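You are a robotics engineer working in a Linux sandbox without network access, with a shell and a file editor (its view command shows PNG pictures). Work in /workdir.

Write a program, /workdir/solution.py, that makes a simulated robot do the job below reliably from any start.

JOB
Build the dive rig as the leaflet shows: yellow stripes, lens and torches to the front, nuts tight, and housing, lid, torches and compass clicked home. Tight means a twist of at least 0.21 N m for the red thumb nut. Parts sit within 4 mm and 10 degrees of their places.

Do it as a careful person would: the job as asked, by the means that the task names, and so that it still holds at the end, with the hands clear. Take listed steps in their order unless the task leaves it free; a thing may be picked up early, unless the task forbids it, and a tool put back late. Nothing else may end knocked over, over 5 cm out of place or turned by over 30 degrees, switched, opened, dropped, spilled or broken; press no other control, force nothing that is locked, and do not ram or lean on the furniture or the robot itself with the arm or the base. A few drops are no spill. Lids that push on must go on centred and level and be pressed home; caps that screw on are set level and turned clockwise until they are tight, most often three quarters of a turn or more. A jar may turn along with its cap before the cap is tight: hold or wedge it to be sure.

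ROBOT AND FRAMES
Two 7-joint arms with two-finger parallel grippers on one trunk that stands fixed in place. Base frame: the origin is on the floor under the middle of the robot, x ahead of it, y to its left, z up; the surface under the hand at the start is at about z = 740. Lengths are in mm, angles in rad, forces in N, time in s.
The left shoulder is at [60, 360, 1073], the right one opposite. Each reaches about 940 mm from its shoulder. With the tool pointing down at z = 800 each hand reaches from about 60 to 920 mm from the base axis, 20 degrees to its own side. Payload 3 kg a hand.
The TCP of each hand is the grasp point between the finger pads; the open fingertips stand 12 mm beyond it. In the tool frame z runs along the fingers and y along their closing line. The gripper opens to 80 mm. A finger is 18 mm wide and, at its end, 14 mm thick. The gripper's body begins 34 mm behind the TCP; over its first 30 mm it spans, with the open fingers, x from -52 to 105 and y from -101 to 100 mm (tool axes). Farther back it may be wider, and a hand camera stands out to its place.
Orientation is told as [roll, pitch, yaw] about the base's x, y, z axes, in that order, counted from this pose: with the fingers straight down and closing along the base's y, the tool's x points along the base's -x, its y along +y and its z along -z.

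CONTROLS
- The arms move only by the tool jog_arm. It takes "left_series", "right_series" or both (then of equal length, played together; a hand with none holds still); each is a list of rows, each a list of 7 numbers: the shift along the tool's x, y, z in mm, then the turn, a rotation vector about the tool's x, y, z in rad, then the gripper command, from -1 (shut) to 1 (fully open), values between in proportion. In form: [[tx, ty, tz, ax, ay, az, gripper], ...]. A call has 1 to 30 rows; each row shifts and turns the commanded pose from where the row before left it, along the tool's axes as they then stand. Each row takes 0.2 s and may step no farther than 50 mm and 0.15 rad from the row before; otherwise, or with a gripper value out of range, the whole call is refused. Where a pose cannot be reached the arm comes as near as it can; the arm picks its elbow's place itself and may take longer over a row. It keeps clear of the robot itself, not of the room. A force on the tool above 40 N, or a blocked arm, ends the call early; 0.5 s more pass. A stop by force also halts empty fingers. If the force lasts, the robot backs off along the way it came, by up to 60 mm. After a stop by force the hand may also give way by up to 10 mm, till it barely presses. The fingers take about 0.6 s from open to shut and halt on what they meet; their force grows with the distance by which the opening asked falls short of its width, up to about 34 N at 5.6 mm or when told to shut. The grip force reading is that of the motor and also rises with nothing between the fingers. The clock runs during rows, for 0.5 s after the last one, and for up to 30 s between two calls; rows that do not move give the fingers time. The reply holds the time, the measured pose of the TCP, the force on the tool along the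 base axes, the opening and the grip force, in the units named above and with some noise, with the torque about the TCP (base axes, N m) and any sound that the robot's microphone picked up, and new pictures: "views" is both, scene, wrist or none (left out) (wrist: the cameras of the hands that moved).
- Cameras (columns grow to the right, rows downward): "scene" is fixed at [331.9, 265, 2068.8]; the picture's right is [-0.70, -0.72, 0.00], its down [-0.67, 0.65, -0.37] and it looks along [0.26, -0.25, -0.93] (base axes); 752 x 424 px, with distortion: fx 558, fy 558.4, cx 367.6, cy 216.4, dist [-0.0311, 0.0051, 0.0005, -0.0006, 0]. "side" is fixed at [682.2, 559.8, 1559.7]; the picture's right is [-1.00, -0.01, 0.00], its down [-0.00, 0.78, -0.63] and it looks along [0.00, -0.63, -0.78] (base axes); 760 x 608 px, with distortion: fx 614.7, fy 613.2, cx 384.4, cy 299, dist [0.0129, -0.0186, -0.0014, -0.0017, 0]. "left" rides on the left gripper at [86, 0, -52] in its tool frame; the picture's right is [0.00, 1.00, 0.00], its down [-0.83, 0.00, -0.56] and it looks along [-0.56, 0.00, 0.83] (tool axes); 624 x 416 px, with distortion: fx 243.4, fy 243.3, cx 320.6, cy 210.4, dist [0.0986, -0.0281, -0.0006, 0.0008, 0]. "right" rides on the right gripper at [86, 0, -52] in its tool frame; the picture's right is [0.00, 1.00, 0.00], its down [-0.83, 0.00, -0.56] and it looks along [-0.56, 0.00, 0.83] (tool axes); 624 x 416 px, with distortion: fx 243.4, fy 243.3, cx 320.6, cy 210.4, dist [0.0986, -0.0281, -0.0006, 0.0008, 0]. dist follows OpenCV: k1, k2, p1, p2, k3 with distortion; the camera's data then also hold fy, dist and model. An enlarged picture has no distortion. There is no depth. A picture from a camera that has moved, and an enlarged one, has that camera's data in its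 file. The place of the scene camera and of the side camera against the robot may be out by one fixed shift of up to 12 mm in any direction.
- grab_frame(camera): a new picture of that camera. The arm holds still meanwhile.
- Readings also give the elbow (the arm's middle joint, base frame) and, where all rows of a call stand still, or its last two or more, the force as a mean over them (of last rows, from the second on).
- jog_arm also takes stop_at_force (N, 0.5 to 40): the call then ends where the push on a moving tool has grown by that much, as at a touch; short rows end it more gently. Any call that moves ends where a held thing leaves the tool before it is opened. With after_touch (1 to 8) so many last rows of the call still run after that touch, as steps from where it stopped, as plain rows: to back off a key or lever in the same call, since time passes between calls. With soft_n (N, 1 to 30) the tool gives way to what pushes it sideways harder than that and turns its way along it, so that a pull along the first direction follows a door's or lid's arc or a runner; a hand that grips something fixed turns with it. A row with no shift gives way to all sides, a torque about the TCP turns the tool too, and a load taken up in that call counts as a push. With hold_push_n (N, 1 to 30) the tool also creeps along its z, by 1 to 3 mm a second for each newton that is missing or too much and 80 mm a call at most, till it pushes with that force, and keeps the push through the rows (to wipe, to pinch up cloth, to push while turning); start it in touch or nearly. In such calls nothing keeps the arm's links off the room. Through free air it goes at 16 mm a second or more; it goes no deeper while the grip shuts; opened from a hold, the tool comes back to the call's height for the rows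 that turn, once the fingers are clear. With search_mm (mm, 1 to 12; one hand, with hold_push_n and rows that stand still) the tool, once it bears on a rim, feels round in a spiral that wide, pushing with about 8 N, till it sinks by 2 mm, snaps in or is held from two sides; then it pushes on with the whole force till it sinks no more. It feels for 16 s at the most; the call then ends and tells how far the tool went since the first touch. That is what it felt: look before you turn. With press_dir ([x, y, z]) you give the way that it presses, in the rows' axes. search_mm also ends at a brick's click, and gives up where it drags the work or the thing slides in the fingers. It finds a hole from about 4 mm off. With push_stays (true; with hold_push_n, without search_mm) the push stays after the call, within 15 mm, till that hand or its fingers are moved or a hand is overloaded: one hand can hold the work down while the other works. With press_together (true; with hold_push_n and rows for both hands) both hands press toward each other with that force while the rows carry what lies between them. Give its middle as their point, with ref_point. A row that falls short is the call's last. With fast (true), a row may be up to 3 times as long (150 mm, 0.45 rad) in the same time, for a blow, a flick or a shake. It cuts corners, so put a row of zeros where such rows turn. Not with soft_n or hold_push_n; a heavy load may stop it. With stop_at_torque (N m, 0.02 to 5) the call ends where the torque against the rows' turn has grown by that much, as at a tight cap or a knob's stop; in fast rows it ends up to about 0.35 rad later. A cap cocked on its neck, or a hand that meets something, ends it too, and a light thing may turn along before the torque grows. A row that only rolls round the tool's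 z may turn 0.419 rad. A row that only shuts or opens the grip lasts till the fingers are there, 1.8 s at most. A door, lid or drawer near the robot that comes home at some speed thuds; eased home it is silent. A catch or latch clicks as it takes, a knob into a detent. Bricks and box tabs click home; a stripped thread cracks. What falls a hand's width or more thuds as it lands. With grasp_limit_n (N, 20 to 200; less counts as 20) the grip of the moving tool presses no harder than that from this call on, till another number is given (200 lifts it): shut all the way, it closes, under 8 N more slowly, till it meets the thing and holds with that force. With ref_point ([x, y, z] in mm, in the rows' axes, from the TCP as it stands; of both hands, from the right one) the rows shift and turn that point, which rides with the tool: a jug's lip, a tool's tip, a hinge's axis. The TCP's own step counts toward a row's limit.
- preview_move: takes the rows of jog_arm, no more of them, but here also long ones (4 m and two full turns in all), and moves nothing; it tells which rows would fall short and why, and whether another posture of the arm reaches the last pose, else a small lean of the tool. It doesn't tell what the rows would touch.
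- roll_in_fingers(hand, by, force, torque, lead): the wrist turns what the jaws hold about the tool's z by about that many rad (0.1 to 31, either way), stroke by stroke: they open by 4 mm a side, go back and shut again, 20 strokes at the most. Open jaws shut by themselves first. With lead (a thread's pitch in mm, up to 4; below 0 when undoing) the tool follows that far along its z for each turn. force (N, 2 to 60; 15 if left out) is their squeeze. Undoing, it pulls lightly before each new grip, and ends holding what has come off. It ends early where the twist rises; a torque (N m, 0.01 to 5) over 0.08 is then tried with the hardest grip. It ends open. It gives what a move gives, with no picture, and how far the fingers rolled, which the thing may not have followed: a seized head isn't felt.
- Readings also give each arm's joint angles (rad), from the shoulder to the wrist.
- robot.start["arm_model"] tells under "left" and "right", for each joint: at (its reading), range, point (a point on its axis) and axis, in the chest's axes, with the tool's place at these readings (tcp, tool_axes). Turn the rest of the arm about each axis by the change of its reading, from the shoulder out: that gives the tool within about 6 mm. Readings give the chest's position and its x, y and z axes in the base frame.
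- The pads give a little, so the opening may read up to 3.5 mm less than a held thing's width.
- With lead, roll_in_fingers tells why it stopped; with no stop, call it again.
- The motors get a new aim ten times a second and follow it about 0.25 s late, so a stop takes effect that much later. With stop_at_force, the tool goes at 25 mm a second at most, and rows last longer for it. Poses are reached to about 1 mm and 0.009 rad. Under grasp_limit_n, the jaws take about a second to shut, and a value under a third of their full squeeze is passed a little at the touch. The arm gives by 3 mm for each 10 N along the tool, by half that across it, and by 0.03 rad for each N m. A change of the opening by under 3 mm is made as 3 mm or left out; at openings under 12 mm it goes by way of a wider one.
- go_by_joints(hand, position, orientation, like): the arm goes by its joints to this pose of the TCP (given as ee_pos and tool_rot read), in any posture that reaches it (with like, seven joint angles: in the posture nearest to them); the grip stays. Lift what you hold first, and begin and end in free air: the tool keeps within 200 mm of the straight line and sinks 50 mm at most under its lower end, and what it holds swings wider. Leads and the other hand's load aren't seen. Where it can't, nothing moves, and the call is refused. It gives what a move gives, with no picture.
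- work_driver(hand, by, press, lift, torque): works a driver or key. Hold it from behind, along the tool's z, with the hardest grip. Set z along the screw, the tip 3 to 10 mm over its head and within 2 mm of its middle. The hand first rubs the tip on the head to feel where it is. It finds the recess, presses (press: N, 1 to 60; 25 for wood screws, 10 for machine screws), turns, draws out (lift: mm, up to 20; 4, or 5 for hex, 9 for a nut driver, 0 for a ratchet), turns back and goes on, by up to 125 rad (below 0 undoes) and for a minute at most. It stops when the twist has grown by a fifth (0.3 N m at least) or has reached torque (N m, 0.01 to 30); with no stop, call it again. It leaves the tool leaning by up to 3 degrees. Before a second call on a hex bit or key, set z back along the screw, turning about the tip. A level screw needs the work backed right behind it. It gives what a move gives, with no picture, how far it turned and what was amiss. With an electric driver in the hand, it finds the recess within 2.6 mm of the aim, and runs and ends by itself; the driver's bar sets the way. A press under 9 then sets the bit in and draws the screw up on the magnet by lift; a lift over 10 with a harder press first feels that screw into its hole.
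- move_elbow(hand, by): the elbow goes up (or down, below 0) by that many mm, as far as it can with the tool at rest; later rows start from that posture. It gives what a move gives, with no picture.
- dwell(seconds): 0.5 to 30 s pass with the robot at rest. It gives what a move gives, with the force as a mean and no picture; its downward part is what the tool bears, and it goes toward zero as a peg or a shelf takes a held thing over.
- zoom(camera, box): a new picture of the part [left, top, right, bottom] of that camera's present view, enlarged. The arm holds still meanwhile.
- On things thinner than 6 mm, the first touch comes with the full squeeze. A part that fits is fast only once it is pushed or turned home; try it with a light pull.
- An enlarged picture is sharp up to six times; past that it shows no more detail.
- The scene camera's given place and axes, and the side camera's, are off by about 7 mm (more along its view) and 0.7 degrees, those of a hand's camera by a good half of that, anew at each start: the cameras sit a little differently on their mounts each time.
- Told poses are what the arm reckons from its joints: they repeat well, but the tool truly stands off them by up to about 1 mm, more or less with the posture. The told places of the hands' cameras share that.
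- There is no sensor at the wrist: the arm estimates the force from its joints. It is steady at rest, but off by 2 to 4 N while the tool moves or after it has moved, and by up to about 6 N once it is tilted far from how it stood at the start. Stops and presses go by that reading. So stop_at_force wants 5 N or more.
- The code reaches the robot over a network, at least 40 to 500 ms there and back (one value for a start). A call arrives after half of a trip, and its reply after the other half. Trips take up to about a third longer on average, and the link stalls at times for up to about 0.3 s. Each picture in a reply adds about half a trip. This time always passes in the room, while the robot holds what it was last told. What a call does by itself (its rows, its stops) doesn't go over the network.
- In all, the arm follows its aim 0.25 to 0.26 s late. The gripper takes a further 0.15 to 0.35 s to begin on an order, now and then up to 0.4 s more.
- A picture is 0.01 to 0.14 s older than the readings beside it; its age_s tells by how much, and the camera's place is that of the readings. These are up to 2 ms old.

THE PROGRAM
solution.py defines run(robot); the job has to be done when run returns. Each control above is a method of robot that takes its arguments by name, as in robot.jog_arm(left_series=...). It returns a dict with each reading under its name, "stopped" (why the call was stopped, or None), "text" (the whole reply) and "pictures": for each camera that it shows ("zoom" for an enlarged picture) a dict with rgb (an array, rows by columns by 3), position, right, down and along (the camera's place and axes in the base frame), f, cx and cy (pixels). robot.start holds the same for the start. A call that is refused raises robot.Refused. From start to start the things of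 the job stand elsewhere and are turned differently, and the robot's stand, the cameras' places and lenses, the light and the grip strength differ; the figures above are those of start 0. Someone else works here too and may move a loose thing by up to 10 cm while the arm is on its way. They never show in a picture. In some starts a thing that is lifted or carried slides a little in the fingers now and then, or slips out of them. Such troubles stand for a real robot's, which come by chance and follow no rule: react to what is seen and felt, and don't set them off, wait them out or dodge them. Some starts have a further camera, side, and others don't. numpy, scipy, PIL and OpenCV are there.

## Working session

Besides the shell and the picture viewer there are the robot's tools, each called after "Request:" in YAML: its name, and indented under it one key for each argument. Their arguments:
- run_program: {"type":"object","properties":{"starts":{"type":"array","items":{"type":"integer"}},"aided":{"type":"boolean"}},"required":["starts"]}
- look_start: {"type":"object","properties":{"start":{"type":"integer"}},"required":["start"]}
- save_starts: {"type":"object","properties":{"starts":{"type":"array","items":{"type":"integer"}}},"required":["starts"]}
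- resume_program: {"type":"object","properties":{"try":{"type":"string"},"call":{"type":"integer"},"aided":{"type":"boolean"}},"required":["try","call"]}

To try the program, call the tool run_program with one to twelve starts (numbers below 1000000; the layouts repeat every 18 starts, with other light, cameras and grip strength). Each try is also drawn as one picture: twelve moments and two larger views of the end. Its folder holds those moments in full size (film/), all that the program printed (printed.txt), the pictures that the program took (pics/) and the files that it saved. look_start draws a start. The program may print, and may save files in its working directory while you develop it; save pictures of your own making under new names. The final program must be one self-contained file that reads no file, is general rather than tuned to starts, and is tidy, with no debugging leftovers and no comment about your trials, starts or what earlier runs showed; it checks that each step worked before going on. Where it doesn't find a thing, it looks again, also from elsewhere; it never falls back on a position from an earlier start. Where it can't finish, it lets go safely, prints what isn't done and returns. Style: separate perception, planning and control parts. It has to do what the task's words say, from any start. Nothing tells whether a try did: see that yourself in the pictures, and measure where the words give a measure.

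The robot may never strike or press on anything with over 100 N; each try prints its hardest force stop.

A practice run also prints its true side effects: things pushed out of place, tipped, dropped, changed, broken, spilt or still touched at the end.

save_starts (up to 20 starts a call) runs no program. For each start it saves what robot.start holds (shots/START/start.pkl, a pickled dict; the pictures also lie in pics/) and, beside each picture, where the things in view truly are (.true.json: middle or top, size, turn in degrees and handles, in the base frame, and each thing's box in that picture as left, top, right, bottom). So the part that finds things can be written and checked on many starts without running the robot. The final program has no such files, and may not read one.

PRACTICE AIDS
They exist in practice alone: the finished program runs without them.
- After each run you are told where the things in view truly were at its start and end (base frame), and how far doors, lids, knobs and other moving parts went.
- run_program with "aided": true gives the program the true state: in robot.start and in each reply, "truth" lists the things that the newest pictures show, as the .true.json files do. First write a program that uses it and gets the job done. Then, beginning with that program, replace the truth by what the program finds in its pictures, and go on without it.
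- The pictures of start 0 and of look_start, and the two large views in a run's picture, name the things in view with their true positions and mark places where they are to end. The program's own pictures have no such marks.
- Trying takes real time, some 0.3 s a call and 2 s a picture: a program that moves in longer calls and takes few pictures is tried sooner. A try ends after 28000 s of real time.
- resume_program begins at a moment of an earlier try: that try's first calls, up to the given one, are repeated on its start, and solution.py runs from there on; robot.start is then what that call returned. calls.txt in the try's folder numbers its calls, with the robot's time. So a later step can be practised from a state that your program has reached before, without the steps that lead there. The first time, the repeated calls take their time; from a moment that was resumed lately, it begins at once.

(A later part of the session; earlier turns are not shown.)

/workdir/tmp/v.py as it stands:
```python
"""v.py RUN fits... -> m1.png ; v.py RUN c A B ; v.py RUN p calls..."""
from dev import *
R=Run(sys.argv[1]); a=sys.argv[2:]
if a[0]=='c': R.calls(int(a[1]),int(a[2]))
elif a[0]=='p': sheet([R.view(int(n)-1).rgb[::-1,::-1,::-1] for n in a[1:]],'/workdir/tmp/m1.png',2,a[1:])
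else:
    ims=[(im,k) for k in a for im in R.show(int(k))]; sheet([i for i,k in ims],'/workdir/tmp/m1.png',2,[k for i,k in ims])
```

View /workdir/runs/024_start67/film.png

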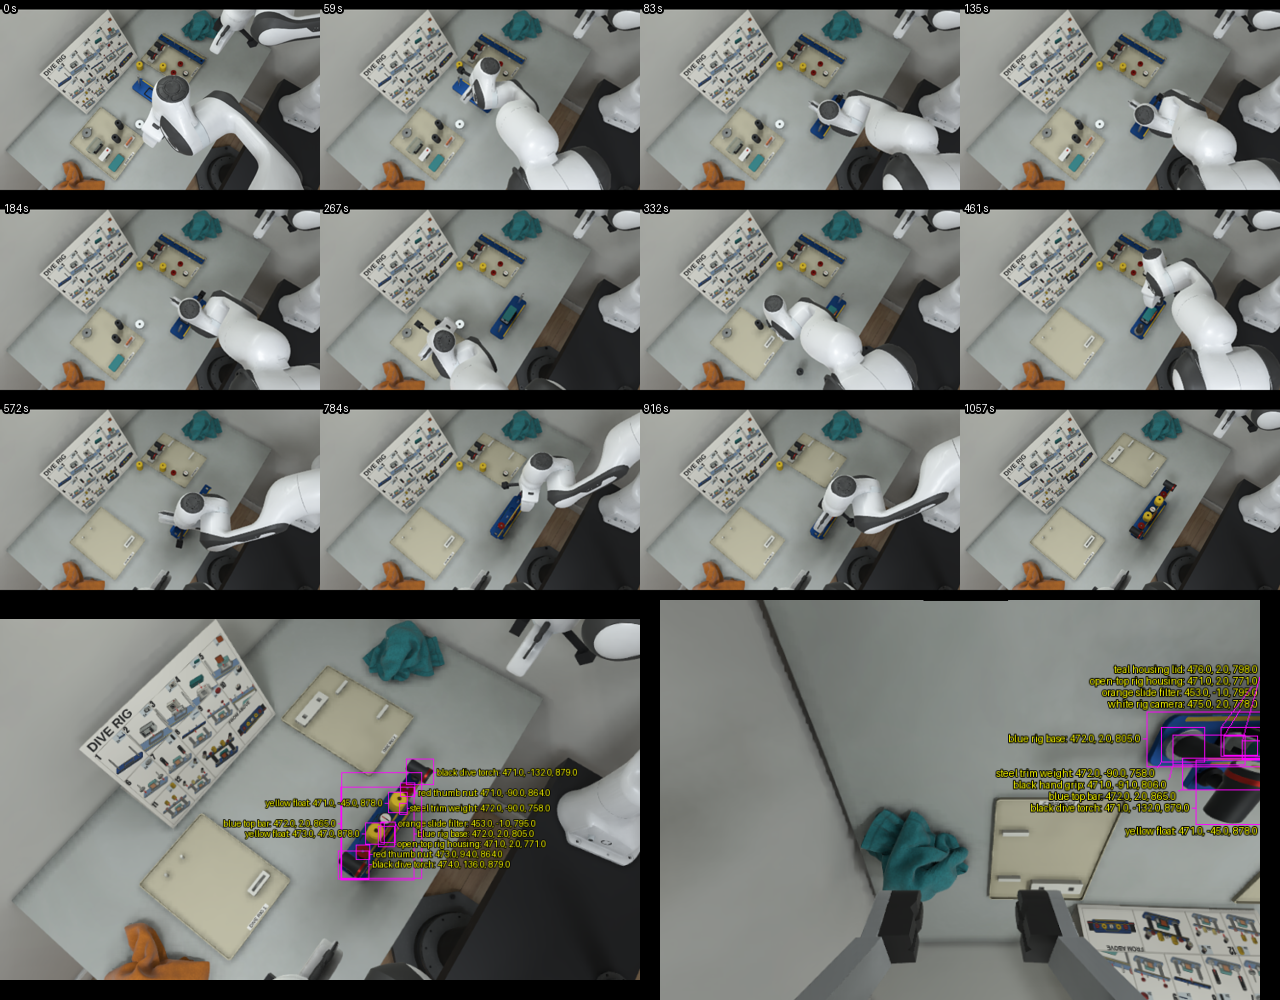

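```bash
cd /workdir/tmp; python v.py 024_start67 236 239; cat ../src/31_fit.py
```

```text
# ----------------------------------------------------------------------------
# Perception: fitting shapes to pictures
# ----------------------------------------------------------------------------

@dataclass
class Fit:
    """Fitted numbers, with the shares of edges and of colours that agree."""
    x: np.ndarray
    edges: float
    colours: float
    count: int
    in_picture: float
    spread: np.ndarray
    pose: np.ndarray = None

    @property
    def score(self):
        return self.edges * self.colours

    @property
    def evidence(self):
        """Of two fits that agree equally well, this favours the one that explains more."""
        return (self.score - 0.4) * self.count

    @property
    def sure(self):
        """Whether the fit is good enough to tell a thing from anything else."""
        return self.count > 20 and self.score > (0.42 if self.count > 400 else 0.5)

    @property
    def holds(self):
        """Whether the fit is good enough for a thing that is expected there."""
        return self.edges > 0.42 and self.colours > 0.5 and self.count > 30


def best_of(fits):
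    return max(fits, key=lambda result: result.score)


def coarse_step(sightings, slopes, x, sigma):
    """The best of many trial steps, from wide to narrow, for edges that move linearly."""
    rng = np.random.default_rng(0)
    chosen = [thinned(np.arange(len(s.uv)), 320 // len(sightings) + 20) for s in sightings]
    J = np.concatenate([slope[c] for slope, c in zip(slopes, chosen)]) * sigma
    strength = np.concatenate([s.strength[c] for s, c in zip(sightings, chosen)])
    reach, rows = sightings[0].reach, np.arange(len(J))
    best, scale = np.zeros((1, len(x))), 1.2
    swing = float(np.sqrt((J ** 2).sum(axis=1).mean()))
    while True:
        width = max(0.2 * scale * swing, 1.0)
        table = gaussian_filter1d(strength, width, axis=1, mode="constant") * width * 2.5
        table = np.pad(np.minimum(table, 1), ((0, 0), (1, 1)))
        trials = np.r_[best, best[rng.integers(len(best), size=2000)]
                       + scale * rng.standard_normal((2000, len(x)))]
        column = np.clip(np.rint(trials @ J.T).astype(int) + reach + 1, 0, 2 * reach + 2)
        score = table[rows, column].mean(axis=1) - 0.002 * ((trials + x / sigma) ** 2).sum(axis=1)
        best = trials[np.argsort(-score)[:40]]
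        if scale * swing < 1.5:
            return best[0] * sigma
        scale *= 0.55


def fit(layout, sigma, rounds=3, search=True):
    """The numbers at which shapes agree best with the edges in their pictures.

    layout(x) lists (view, shape, pose, blockers) as Sighting takes them; sigma
    tells how far each number may be from zero.
    """
    sigma = np.asarray(sigma, float)
    x = np.zeros(len(sigma))
    for turn in range(rounds):
        sightings = [Sighting(*entry) for entry in layout(x)]
        used = [k for k, s in enumerate(sightings) if len(s.uv) > 3]
        sightings = [sightings[k] for k in used]
        if not sightings:
            return Fit(x, 0.0, 0.0, 0, 0.0, sigma)
        probes = [layout(x + 0.01 * step) for step in np.diag(sigma)]
        slopes = [np.column_stack([s.shifts(p[k][2]) for p in probes]) / (0.01 * sigma)
                  for k, s in zip(used, sightings)]
        J = np.concatenate(slopes)
        wide = search and turn < 2
        narrow = 1.0 if turn == 0 else 0.3
        swing = np.percentile(norm(J * sigma, axis=1), 80)
        for s in sightings:
            s.scan(int(np.clip(2.5 * narrow * swing, 7, 90)) if wide else 7)
        step = coarse_step(sightings, slopes, x * narrow, sigma * narrow) if wide else 0 * x
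        for width in (2.0, 1.5, 1.2, 1.0, 1.0, 0.8, 0.8, 0.8):
            found = [s.nearest(slope @ step, width) for s, slope in zip(sightings, slopes)]
            off, weight = (np.concatenate(c) for c in zip(*found))
            H = J.T @ (J * weight[:, None]) + np.diag(4 / sigma ** 2)
            step = step + np.linalg.solve(H, J.T @ (weight * off) - 4 * (x + step) / sigma ** 2)
        x = x + step
    match, count = np.concatenate([s.colour_matches() for s in sightings]).T
    count = np.minimum(count, 15)
    return Fit(x, float(weight.mean() / 0.85), float(match @ count / max(count.sum(), 1)), len(weight),
               max(s.in_picture for s in sightings), 2 * np.sqrt(np.diag(np.linalg.inv(H))))


def fit_pose(views, bodies, sigma, others=(), frame=None, **options):
    """Refine the pose of the first of some (shape, pose) bodies that move as one.

    sigma is given for shifts along and turns about the axes of frame (if left
    out, the first body's axes at its middle). others are bodies that may hide them.
    """
    shape, guess = bodies[0]
    frame = guess @ pose(*shape.middle) if frame is None else frame
    sigma = np.asarray(sigma, float)
    free = sigma > 0
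    cameras = [inv(view.pose) for view in views]
    blockers = [[(s, C @ T) for s, T in list(others) + view.blockers] for view, C in zip(views, cameras)]

    def motion(x):
        step = np.zeros(6)
        step[free] = x
        return frame @ twist(step) @ inv(frame)

    def layout(x):
        entries = []
        for view, C, fixed in zip(views, cameras, blockers):
            moved = [(s, C @ motion(x) @ T) for s, T in bodies]
            entries += [(view, *body, fixed + moved[:k] + moved[k + 1:]) for k, body in enumerate(moved)]
        return entries

    result = fit(layout, sigma[free], **options)
    result.pose = motion(result.x) @ guess
    return result


def camera_mount(shots):
    """A hand camera's pose on its tool, from (view, opening) shots of the fingers."""
    wires = [(view, finger_wire(opening)) for view, opening in shots]
    result = fit(lambda x: [(view, wire, inv(CAMERA_MOUNT @ twist(x)), []) for view, wire in wires],
                 [3, 3, 6, 0.008, 0.008, 0.008])
    TRACE("mount", result.x.round(3), result.edges)
    return CAMERA_MOUNT @ twist(result.x) if result.edges > 0.5 else None
```

View /workdir/tmp/m1.png

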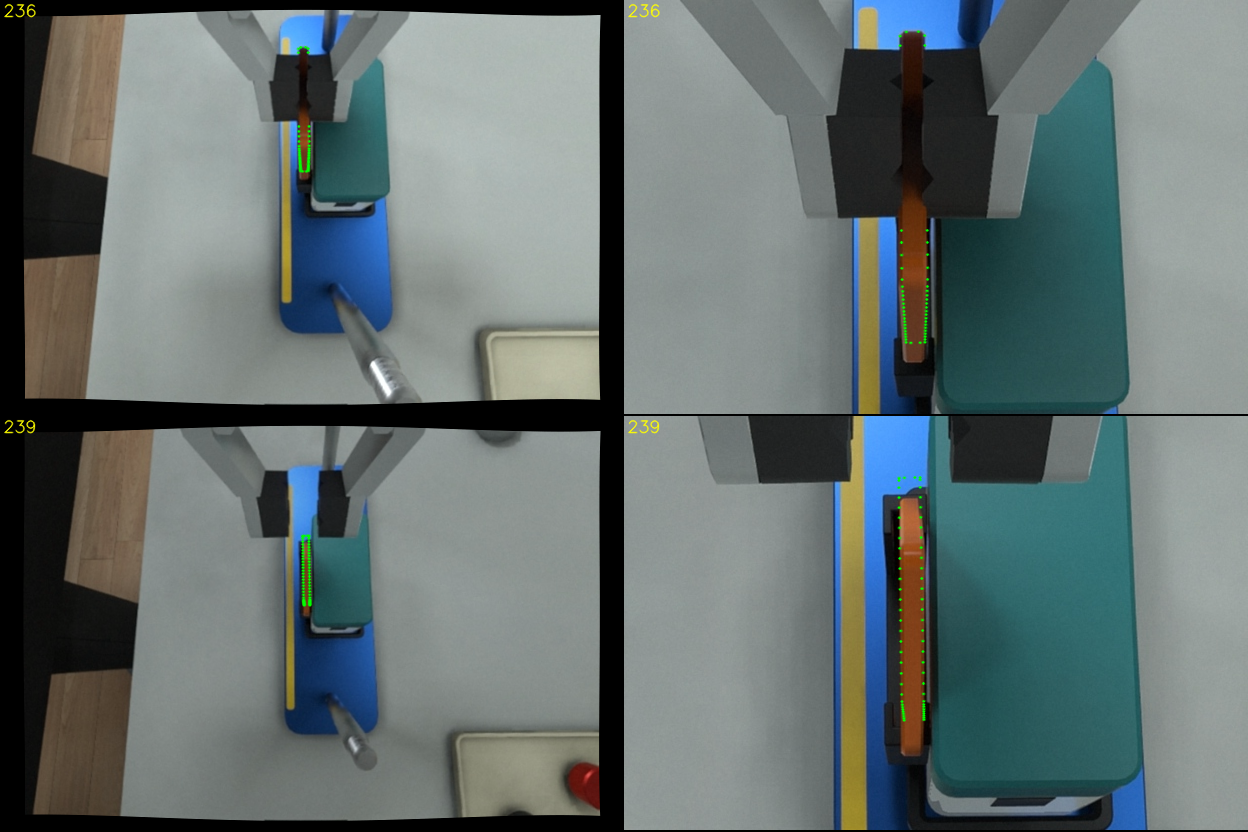

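```bash
cd /workdir/tmp; python v.py 024_start67 228 231 232; cat ../src/30_view.py; cat dev.py
```

```text
# ----------------------------------------------------------------------------
# Perception: pictures
# ----------------------------------------------------------------------------

# Hue (degrees), its tolerance, and the least saturation of the coloured parts.
HUES = {BLUE: (217, 13, 0.42), YELLOW: (46, 9, 0.42), RED: (1, 8, 0.42),
        ORANGE: (21, 7, 0.45), TEAL: (185, 13, 0.32)}


def ramp(value, zero, one):
    return np.clip((value - zero) / (one - zero), 0, 1)


class View:
    """A picture, with the place and lens of its camera."""

    def __init__(self, picture, place=None, grey=None):
        self.rgb = np.asarray(picture["rgb"])
        self.pose = place
        self.focal = np.array([picture["f"], picture.get("fy", picture["f"])], float)
        self.centre = np.array([picture["cx"], picture["cy"]], float)
        self.grey = np.percentile(self.rgb[::4, ::4], 70, axis=(0, 1)) if grey is None else grey
        self.size = np.array(self.rgb.shape[1::-1])
        self.blockers = []
        if picture.get("dist") is not None:
            K = np.array([[self.focal[0], 0, self.centre[0]],
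                          [0, self.focal[1], self.centre[1]], [0, 0, 1]])
            self.rgb = cv2.undistort(self.rgb, K, np.array(picture["dist"], float))

    def pixels(self, local):
        """Where points, given in the camera's frame, show in the picture."""
        return local[..., :2] / np.maximum(local[..., 2:], 1.0) * self.focal + self.centre

    def project(self, points):
        return self.pixels(apply(inv(self.pose), points))

    def inside(self, uv, margin=3):
        return ((uv > margin) & (uv < self.size - 1 - margin)).all(axis=-1)

    def on_plane(self, uv, z):
        """The points at height z that show at these pixels."""
        rays = np.c_[(uv - self.centre) / self.focal, np.ones(len(uv))] @ self.pose[:3, :3].T
        reach = (z - self.pose[2, 3]) / np.minimum(rays[:, 2], -1e-3)
        return self.pose[:3, 3] + rays * reach[:, None]

    @cached_property
    def balanced(self):
        """The picture, smoothed and scaled so that the table top is grey 1."""
        return cv2.GaussianBlur(self.rgb.astype(np.float32), (0, 0), 0.7) / self.grey.astype(np.float32)

    @cached_property
    def tone(self):
        """Brightness on a scale on which dark and light edges count alike."""
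        return np.sqrt(self.balanced + np.float32(0.04))

    @cached_property
    def colours(self):
        """For each pixel and each of COLOURS, how well they match (0 to 1)."""
        hue, sat, value = cv2.split(cv2.cvtColor(self.balanced, cv2.COLOR_RGB2HSV))
        out = np.ones(hue.shape + (len(COLOURS),), np.float32)
        for colour, (middle, width, least) in HUES.items():
            off = np.abs((hue - middle + 180) % 360 - 180)
            out[..., colour] = (ramp(off, 1.5 * width, width) * ramp(sat, least - 0.15, least)
                                * ramp(value * sat, 0.04, 0.09))
        dull = ramp(value * sat, 0.36, 0.24)
        out[..., BLACK] = ramp(value, 0.65, 0.48) * ramp(value * sat, 0.15, 0.09)
        out[..., WHITE] = dull * ramp(value, 0.5, 0.75)
        out[..., STEEL] = out[..., CLEAR] = dull * ramp(value, 0.25, 0.45)
        warm = ramp(np.abs(hue - 42), 25, 15)
        out[..., BEIGE] = warm * ramp(sat, 0.06, 0.1) * ramp(sat, 0.4, 0.3) * ramp(value, 0.3, 0.5)
        return out

    @cached_property
    def edginess(self):
        """For each pixel, how near it is to an edge (0 to 1)."""
        slope = norm(np.gradient(self.tone, axis=(0, 1)), axis=(0, 3))
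        crest = slope - cv2.GaussianBlur(slope, (0, 0), 2.5)
        far = cv2.distanceTransform((crest < 0.004).astype(np.uint8), cv2.DIST_L2, 3)
        return 1 / (1 + (far / (self.focal[0] / 200)) ** 2)

    def lookup(self, image, uv, *layer):
        col = np.clip(np.rint(uv[..., 0]).astype(int), 0, self.size[0] - 1)
        row = np.clip(np.rint(uv[..., 1]).astype(int), 0, self.size[1] - 1)
        return image[(row, col, *layer)]

    def match(self, uv, colour):
        """How well the pixels at uv match the colours that are expected there."""
        return self.lookup(self.colours, uv, colour)

    def covered(self, things, colour=ANY, margin=2):
        """A mask of the pixels that the hand, or these (shape, pose) pairs with this colour, cover."""
        mask = np.zeros(self.rgb.shape[:2], np.uint8)
        for shape, T in list(things) + self.blockers:
            chosen = shape.paint != CLEAR if colour == ANY else np.isin(shape.paint, (ANY, colour))
            faces = apply(inv(self.pose) @ T, shape.triangles[chosen])
            corners = self.pixels(faces[faces[..., 2].min(axis=1) > 5])
            for face in np.rint(corners[self.inside(corners, -150).any(axis=1)]).astype(np.int32):
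                cv2.fillConvexPoly(mask, face, 1)
        return cv2.dilate(mask, np.ones((2 * margin + 1,) * 2, np.uint8)) > 0


def hidden(points, blockers, slack=1.5):
    """Which points (camera frame) lie behind one of the (shape, pose, glass) blockers."""
    out = np.zeros(len(points), bool)
    if not len(points):
        return out
    depth = np.maximum(points[:, 2], 1.0)
    uv = points[:, :2] / depth[:, None]
    low, high = uv.min(axis=0), uv.max(axis=0)
    for shape, T, see_through in blockers:
        middle = apply(T, shape.middle)
        if middle[2] - shape.radius > depth.max() or middle[2] + shape.radius < 0:
            continue
        eye = inv(T)[:3, 3]
        front = np.einsum("ij,ij->i", shape.facing, eye - shape.triangles[:, 0]) > 0
        faces = apply(T, shape.triangles[front & ((shape.paint != CLEAR) | (not see_through))])
        faces = faces[faces[..., 2].max(axis=1) > 5]
        flat = faces[..., :2] / np.maximum(faces[..., 2:], 1.0)
        behind = faces[..., 2:].min(axis=1) < 1
        lo, hi = np.where(behind, -np.inf, flat.min(axis=1)), np.where(behind, np.inf, flat.max(axis=1))
        near = ((hi > low) & (lo < high)).all(axis=1)
        faces, lo, hi = faces[near], lo[near], hi[near]
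        i, k = np.nonzero((uv[:, :1] > lo[:, 0]) & (uv[:, :1] < hi[:, 0])
                          & (uv[:, 1:] > lo[:, 1]) & (uv[:, 1:] < hi[:, 1]))
        sides = np.cross(faces[:, [1, 2, 0]], faces[:, [2, 0, 1]])
        sides /= np.einsum("ij,ij->i", sides[:, 0], faces[:, 0])[:, None, None] + 1e-18
        weights = np.einsum("ijk,ik->ij", sides[k], points[i])
        out[i[(weights > 0).all(axis=1) & (weights.sum(axis=1) * (1 - slack / depth[i]) > 1)]] = True
    return out


def thinned(indices, most):
    if len(indices) <= most:
        return indices
    return indices[np.linspace(0, len(indices) - 1, most).astype(int)]


class Sighting:
    """The edges and surface of a shape that a view should show at a pose.

    The pose leads from the shape to the camera; blockers are (shape, pose)
    pairs, likewise in the camera's frame.
    """

    def __init__(self, view, shape, T, blockers=(), most=700):
        self.view, self.shape, self.T = view, shape, T
        self.blockers = [(shape, T, False)] + [(s, P, True) for s, P in blockers]
        self.eye = inv(T)[:3, 3]
        ray = self.eye - shape.edge
        left = np.einsum("ij,ij->i", shape.left, ray) > 0
        right = np.einsum("ij,ij->i", shape.right, ray) > 0
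        chosen = np.flatnonzero((left != right) | (left & shape.crease))
        chosen = thinned(chosen, 3 * most)
        self.in_picture = float(view.inside(view.pixels(apply(T, shape.edge[chosen]))).mean())
        chosen = self._seen(shape.edge, chosen, most)
        self.index, self.points = chosen, shape.edge[chosen]
        self.uv = view.pixels(apply(T, self.points))
        ahead = view.pixels(apply(T, self.points + 0.1 * shape.tangent[chosen]))
        self.along = unit(ahead - self.uv)
        self.across = np.c_[self.along[:, 1], -self.along[:, 0]]
        facing = np.c_[left[chosen], right[chosen]]
        self.sides = np.where(facing, shape.edge_colours[chosen], ANY)
        self.rim = facing[:, 0] != facing[:, 1]

    def _seen(self, points, chosen, most):
        local = apply(self.T, points[chosen])
        chosen = thinned(chosen[self.view.inside(self.view.pixels(local)) & (local[:, 2] > 10)], most)
        return chosen[~hidden(apply(self.T, points[chosen]), self.blockers)]

    def colour_matches(self):
        """For each colour that should show: how well it does, and at how many points."""
        shape, out = self.shape, []
        square = np.einsum("ij,ij->i", shape.normal, unit(self.eye - shape.surface)) > 0.25
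        groups = [thinned(np.flatnonzero(square & (shape.colour == colour)), 120)
                  for colour in np.unique(shape.colour)]
        if groups:
            chosen = self._seen(shape.surface, np.concatenate(groups), 1000)
            colours = shape.colour[chosen]
            match = self.view.match(self.view.pixels(apply(self.T, shape.surface[chosen])), colours)
            out = [(match[colours == c].mean(), (colours == c).sum()) for c in np.unique(colours)]
        return np.array(out).reshape(-1, 2)

    def scan(self, reach):
        """Look across each edge, reach pixels to either side, for edges in the picture.

        Leaves the steps at which they were found and their strength.
        """
        steps = np.arange(-reach - 2, reach + 3, dtype=np.float32)
        line = self.uv[:, None] + steps[None, :, None] * self.across[:, None]
        rows = []
        for side in (-2.0, -1.0, 0.0, 1.0, 2.0):
            at = (line + side * self.along[:, None]).astype(np.float32)
            rows.append(cv2.remap(self.view.tone, at[..., 0], at[..., 1], cv2.INTER_LINEAR,
                                  borderMode=cv2.BORDER_REPLICATE))
        mean = sum(rows) / 5
        slope = norm(mean[:, 2:] - mean[:, :-2], axis=2) / 2
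        askew = norm(rows[3] - rows[1], axis=2)[:, 2:-2] / 2
        before, here, after = slope[:, :-2], slope[:, 1:-1], slope[:, 2:]
        peak = (here >= before) & (here > after)
        strength = peak * ramp(here, 0.004, 0.02) * ramp(here / (askew + 0.004), 1.0, 2.5)
        line = line[:, 2:-2]
        for side, sign in ((0, 2.0), (1, -2.0)):
            probe = line + sign * self.across[:, None]
            strength *= 0.3 + 0.7 * self.view.match(probe, self.sides[:, side, None])
        self.strength = strength * self.view.inside(line)
        self.steps = steps[2:-2] + 0.5 * peak * (before - after) / (before - 2 * here + after - 1e-9)
        self.reach = reach

    def nearest(self, shift, width):
        """The picture's edge near each shifted model edge, and how sure it is."""
        off = self.steps - shift[:, None]
        weight = self.strength * np.exp(-0.5 * (off / width) ** 2)
        total = weight.sum(axis=1)
        return (weight * off).sum(axis=1) / (total + 1e-9), total / (total + 0.15)

    def shifts(self, T):
        """How far each edge moves across itself when the pose becomes T."""
        return np.einsum("ij,ij->i", self.view.pixels(apply(T, self.points)) - self.uv, self.across)
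import glob,pickle,sys,json,os
def load(upto='99'):
    g={'__name__':'lib'}
    import types; m=types.ModuleType('lib'); sys.modules['lib']=m
    for f in sorted(glob.glob('/workdir/src/*.py')):
        if os.path.basename(f)[:2]<=upto: exec(compile(open(f).read(),f,'exec'),m.__dict__)
    return m
lib=load()
lib.TRACE=lib.CHECKPOINT=lambda *a:None
from lib import *
def overlay(view,items,scale=2,others=(),crop=None,col=(0,255,0)):
    im=cv2.resize(view.rgb[:,:,::-1],None,fx=scale,fy=scale,interpolation=cv2.INTER_CUBIC).copy()
    C=inv(view.pose); alluv=[]
    for k,(sh,T) in enumerate(items):
        s=Sighting(view,sh,C@T,[(a,C@b) for j,(a,b) in enumerate(items) if j!=k]+[(a,C@b) for a,b in list(others)+view.blockers],most=3000)
        for u in (s.uv+0.5)*scale-0.5: cv2.circle(im,(int(u[0]*16),int(u[1]*16)),12,col,-1,cv2.LINE_AA,4)
    return im[::-1,::-1].copy()
def sheet(ims,out,cols=2,labels=None):
    h=max(i.shape[0] for i in ims); w=max(i.shape[1] for i in ims); rows=(len(ims)+cols-1)//cols
    M=np.zeros((rows*h,cols*w,3),np.uint8)
    for k,i in enumerate(ims):
        r,c=divmod(k,cols); M[r*h:r*h+i.shape[0],c*w:c*w+i.shape[1]]=i
        if labels: cv2.putText(M,str(labels[k]),(c*w+3,r*h+16),0,0.55,(0,255,255),1,cv2.LINE_AA)
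    cv2.imwrite(out,M)
def ring_report(views,shape,T,others=(),reach=12,width=3.0,minn=25):
    """fit each ring's radius, height, and (x,y) offsets, core"""
    acc={}
    for v in views:
        C=inv(v.pose); s=Sighting(v,shape,C@T,[(a,C@b) for a,b in others],most=6000)
        if len(s.uv)<3: continue
        s.scan(reach); tag=shape.tag[s.index]
        for key in {tuple(t) for t in tag}:
            m=(tag==key).all(1); sol=shape.solids[key[0]]; Rm=sol.at[:3,:3]
            t=shape.tangent[s.index[m]]; out=np.cross(t,Rm[:,2])
            if key[1]<0: out=unit(shape.left[s.index[m]]+shape.right[s.index[m]])
            ol=out@Rm; P=s.points[m]
            dirs=[out,np.tile(Rm[:,2],(m.sum(),1)),np.sign(ol[:,:1])*(abs(ol[:,:1])>.05)*Rm[:,0],np.sign(ol[:,1:2])*(abs(ol[:,1:2])>.05)*Rm[:,1],np.tile(Rm[:,0],(m.sum(),1)),np.tile(Rm[:,1],(m.sum(),1))]
            J=np.column_stack([((v.pixels(apply(C@T,P+.01*d))-s.uv[m])*s.across[m]).sum(1)/.01 for d in dirs])
            acc.setdefault(key,[]).append((J,s.steps[m],s.strength[m]))
    for key in sorted(acc):
        J,st,w0=(np.concatenate(c) for c in zip(*acc[key])); sol=shape.solids[key[0]]
        if len(J)<minn: continue
        rect=max(sol.core)>0
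        sg=np.array([1e-3 if rect else 1,1,1 if rect else 1e-3,1 if rect else 1e-3,1,1]); x=np.zeros(6)
        for wd in [width]*6+[width*.6]*5+[1.2]*5+[.8]*6:
            off=st-(J@x)[:,None]; w=w0*np.exp(-.5*(off/wd)**2); tt=w.sum(1); o=(w*off).sum(1)/(tt+1e-9); ww=tt/(tt+.15)
            H=J.T@(J*ww[:,None])+np.diag(3/sg**2); x=x+np.linalg.solve(H,J.T@(ww*o)-3*x/sg**2)
        pr=sol.profile[key[1]] if key[1]>=0 else (0,0)
        size='half %.2f %.2f'%(sol.core[0]+pr[0]+x[2],sol.core[1]+pr[0]+x[3]) if rect else 'r %.2f'%(pr[0]+x[0])
        print('  solid %d ring %2d %-14s -> %s z %.2f off %.2f %.2f  n=%d agree %.2f'%(*key,tuple(pr),size,pr[1]+x[1],x[4],x[5],len(J),ww.mean()/.85))
from truth import truth
def meas(r,h): return pose(*r[h+'_ee_pos'],*r[h+'_tool_rot'][::-1])@TOOL_DOWN
@lru_cache(None)
def run8():
    S,C,B=pickle.load(open('/workdir/tmp/ba.pkl','rb')); out={}
    for n,h,p,r in pickle.load(open('/workdir/runs/008_start0/log.pkl','rb')):
        if h+'_ee_pos' not in r: continue
        v=View(p,meas(r,h)@CAMERA_MOUNT@twist(C['010_start0',h][:6]),np.array({'left':[185,187,178.],'right':[135,140,138.]}[h])); v.hand=h; v.name=n; out.setdefault(n.rsplit('_',1)[0],[]).append(v)
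    return out
def crop(view,items,size=310,margin=1.15,draw=True,centre=None,half=None,gamma=.7):
    sh,T=items[0]; C=inv(view.pose)
    uv=view.pixels(apply(C@T,sh.edge)); uv=uv[view.inside(uv)]
    c=(uv.min(0)+uv.max(0))/2; h=(uv.max(0)-uv.min(0)).max()/2*margin; k=size/2/h
    M=np.array([[-k,0,size/2+k*c[0]],[0,-k,size/2+k*c[1]]]); im=cv2.warpAffine((255*(view.rgb[:,:,::-1]/255.)**gamma).astype(np.uint8),M,(size,size),flags=cv2.INTER_CUBIC)
    if draw:
      for j,(sh,T) in enumerate(items):
        s=Sighting(view,sh,C@T,[(a,C@b) for i,(a,b) in enumerate(items) if i!=j]+[(a,C@b) for a,b in view.blockers],most=3000)
        for u in s.uv@M[:,:2].T+M[:,2]: cv2.circle(im,(int(u[0]*16),int(u[1]*16)),12,(0,255,0),-1,cv2.LINE_AA,4)
    return im
def survey_views(s):
    S,C,B=pickle.load(open('/workdir/tmp/ba.pkl','rb')); d='010_start0' if s==0 else f'011_start{s}'; out={}
    L=pickle.load(open(f'/workdir/runs/{d}/log.pkl','rb')); grey={}
    for n,h,p,r in L:
        if n[:4]=='wide': grey.setdefault(h,[]).append(p['rgb'][20:110,200:420].reshape(-1,3))
    for n,h,p,r in L:
        if n[:4] in('wide','zoom'):
            v=View(p,meas(r,h)@CAMERA_MOUNT@twist(C[d,h][:6]),np.median(np.concatenate(grey[h]),axis=0)); v.hand=h; v.tool=meas(r,h); out[n,h]=v
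    return out
def ortho(v,z,x0,x1,y0,y1,k=1.0):
    X,Y=np.meshgrid(np.arange(x1,x0,-1/k),np.arange(y1,y0,-1/k),indexing='ij'); uv=v.project(np.stack([X,Y,X*0+z],-1)).astype(np.float32)
    im=cv2.remap(v.rgb[:,:,::-1].copy(),uv[...,0],uv[...,1],cv2.INTER_CUBIC)
    for x in range(int(np.ceil(x0/50))*50,x1,50): cv2.line(im,(0,int((x1-x)*k)),(6,int((x1-x)*k)),(0,255,255)); cv2.putText(im,str(x),(8,int((x1-x)*k)+4),0,.35,(0,255,255))
    for y in range(int(np.ceil(y0/50))*50,y1,50): cv2.line(im,(int((y1-y)*k),0),(int((y1-y)*k),6),(0,255,255)); cv2.putText(im,str(y),(int((y1-y)*k)-10,16),0,.35,(0,255,255))
    return im
KEY={'rig base':'base','trim weight':'weight','hand grip':'grip','rig camera':'camera','filter':'filter','top bar':'bar','float':'float','rig housing':'housing','housing lid':'lid','thumb nut':'nut','torch':'torch'}
def true_poses(s):
    out=[]
    for t in truth(s):
        k=[v for n,v in KEY.items() if n in t['name']][0]; T=pose(*t['centre'][:2],t['foot_top_z'][0],np.radians(t['yaw']))
        out.append((k,T@pose(y=4.5) if k=='housing' else T))
    return out
def with_fingers(V):
    for v in V.values(): v.blockers=[(finger_shape(80),v.tool)]
    return V
class Run:
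    def __init__(s,name):
        s.dir=glob.glob(f'/workdir/runs/{name}*')[0]; s.start,s.log,s.fits=pickle.load(open(s.dir+'/log.pkl','rb'))
    def reading(s,n):
        return next(r for _,_,r in s.log[n::-1] if 'left_ee_pos' in r)
    def view(s,n,place=None,grey=None):
        name,k,r=s.log[n]; p=dict(next(iter(r['pictures'].values()))); p['rgb']=cv2.imdecode(p['rgb'],1); h=k['camera']; rd=s.reading(n)
        v=View(p,place if place is not None else meas(rd,h)@CAMERA_MOUNT,grey); v.tool=meas(rd,h); v.blockers=[(finger_shape(round(rd[h+'_width'])),v.tool)]; return v
    def fit(s,k):
        f=dict(s.fits[k]); f['views']=[s.view(*v) for v in f['views']]
        for key in('bodies','others'): f[key]=[(KINDS[n].shape,T) for n,T in f[key] if n]
        return f
    def show(s,k,scale=1):
        f=s.fit(k); M=f['pose']@inv(f['bodies'][0][1])
        return [overlay(v,[(a,M@T) for a,T in f['bodies']],scale,f['others']) for v in f['views']]
    def calls(s,a,b,h=None):
        for n in range(a-1,min(b,len(s.log))):
            name,k,r=s.log[n]
            if 'left_ee_pos' not in r: continue
            hh=h or k.get('hand') or ('left' if 'left_series' in k else 'right'); rows=np.array(k.get(hh+'_series',[[0]*7]))
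            print(n+1,name[:4],hh[0],len(rows),rows[:,:3].sum(0).round(1),k.get('stop_at_force',''),'t',r['t'],r[hh+'_ee_pos'],r[hh+'_tool_rot'],'F',r[hh+'_ft_force'],'M',r[hh+'_wrist_torque'],'w',r[hh+'_width'],'STOP' if r['stopped'] else '')
```

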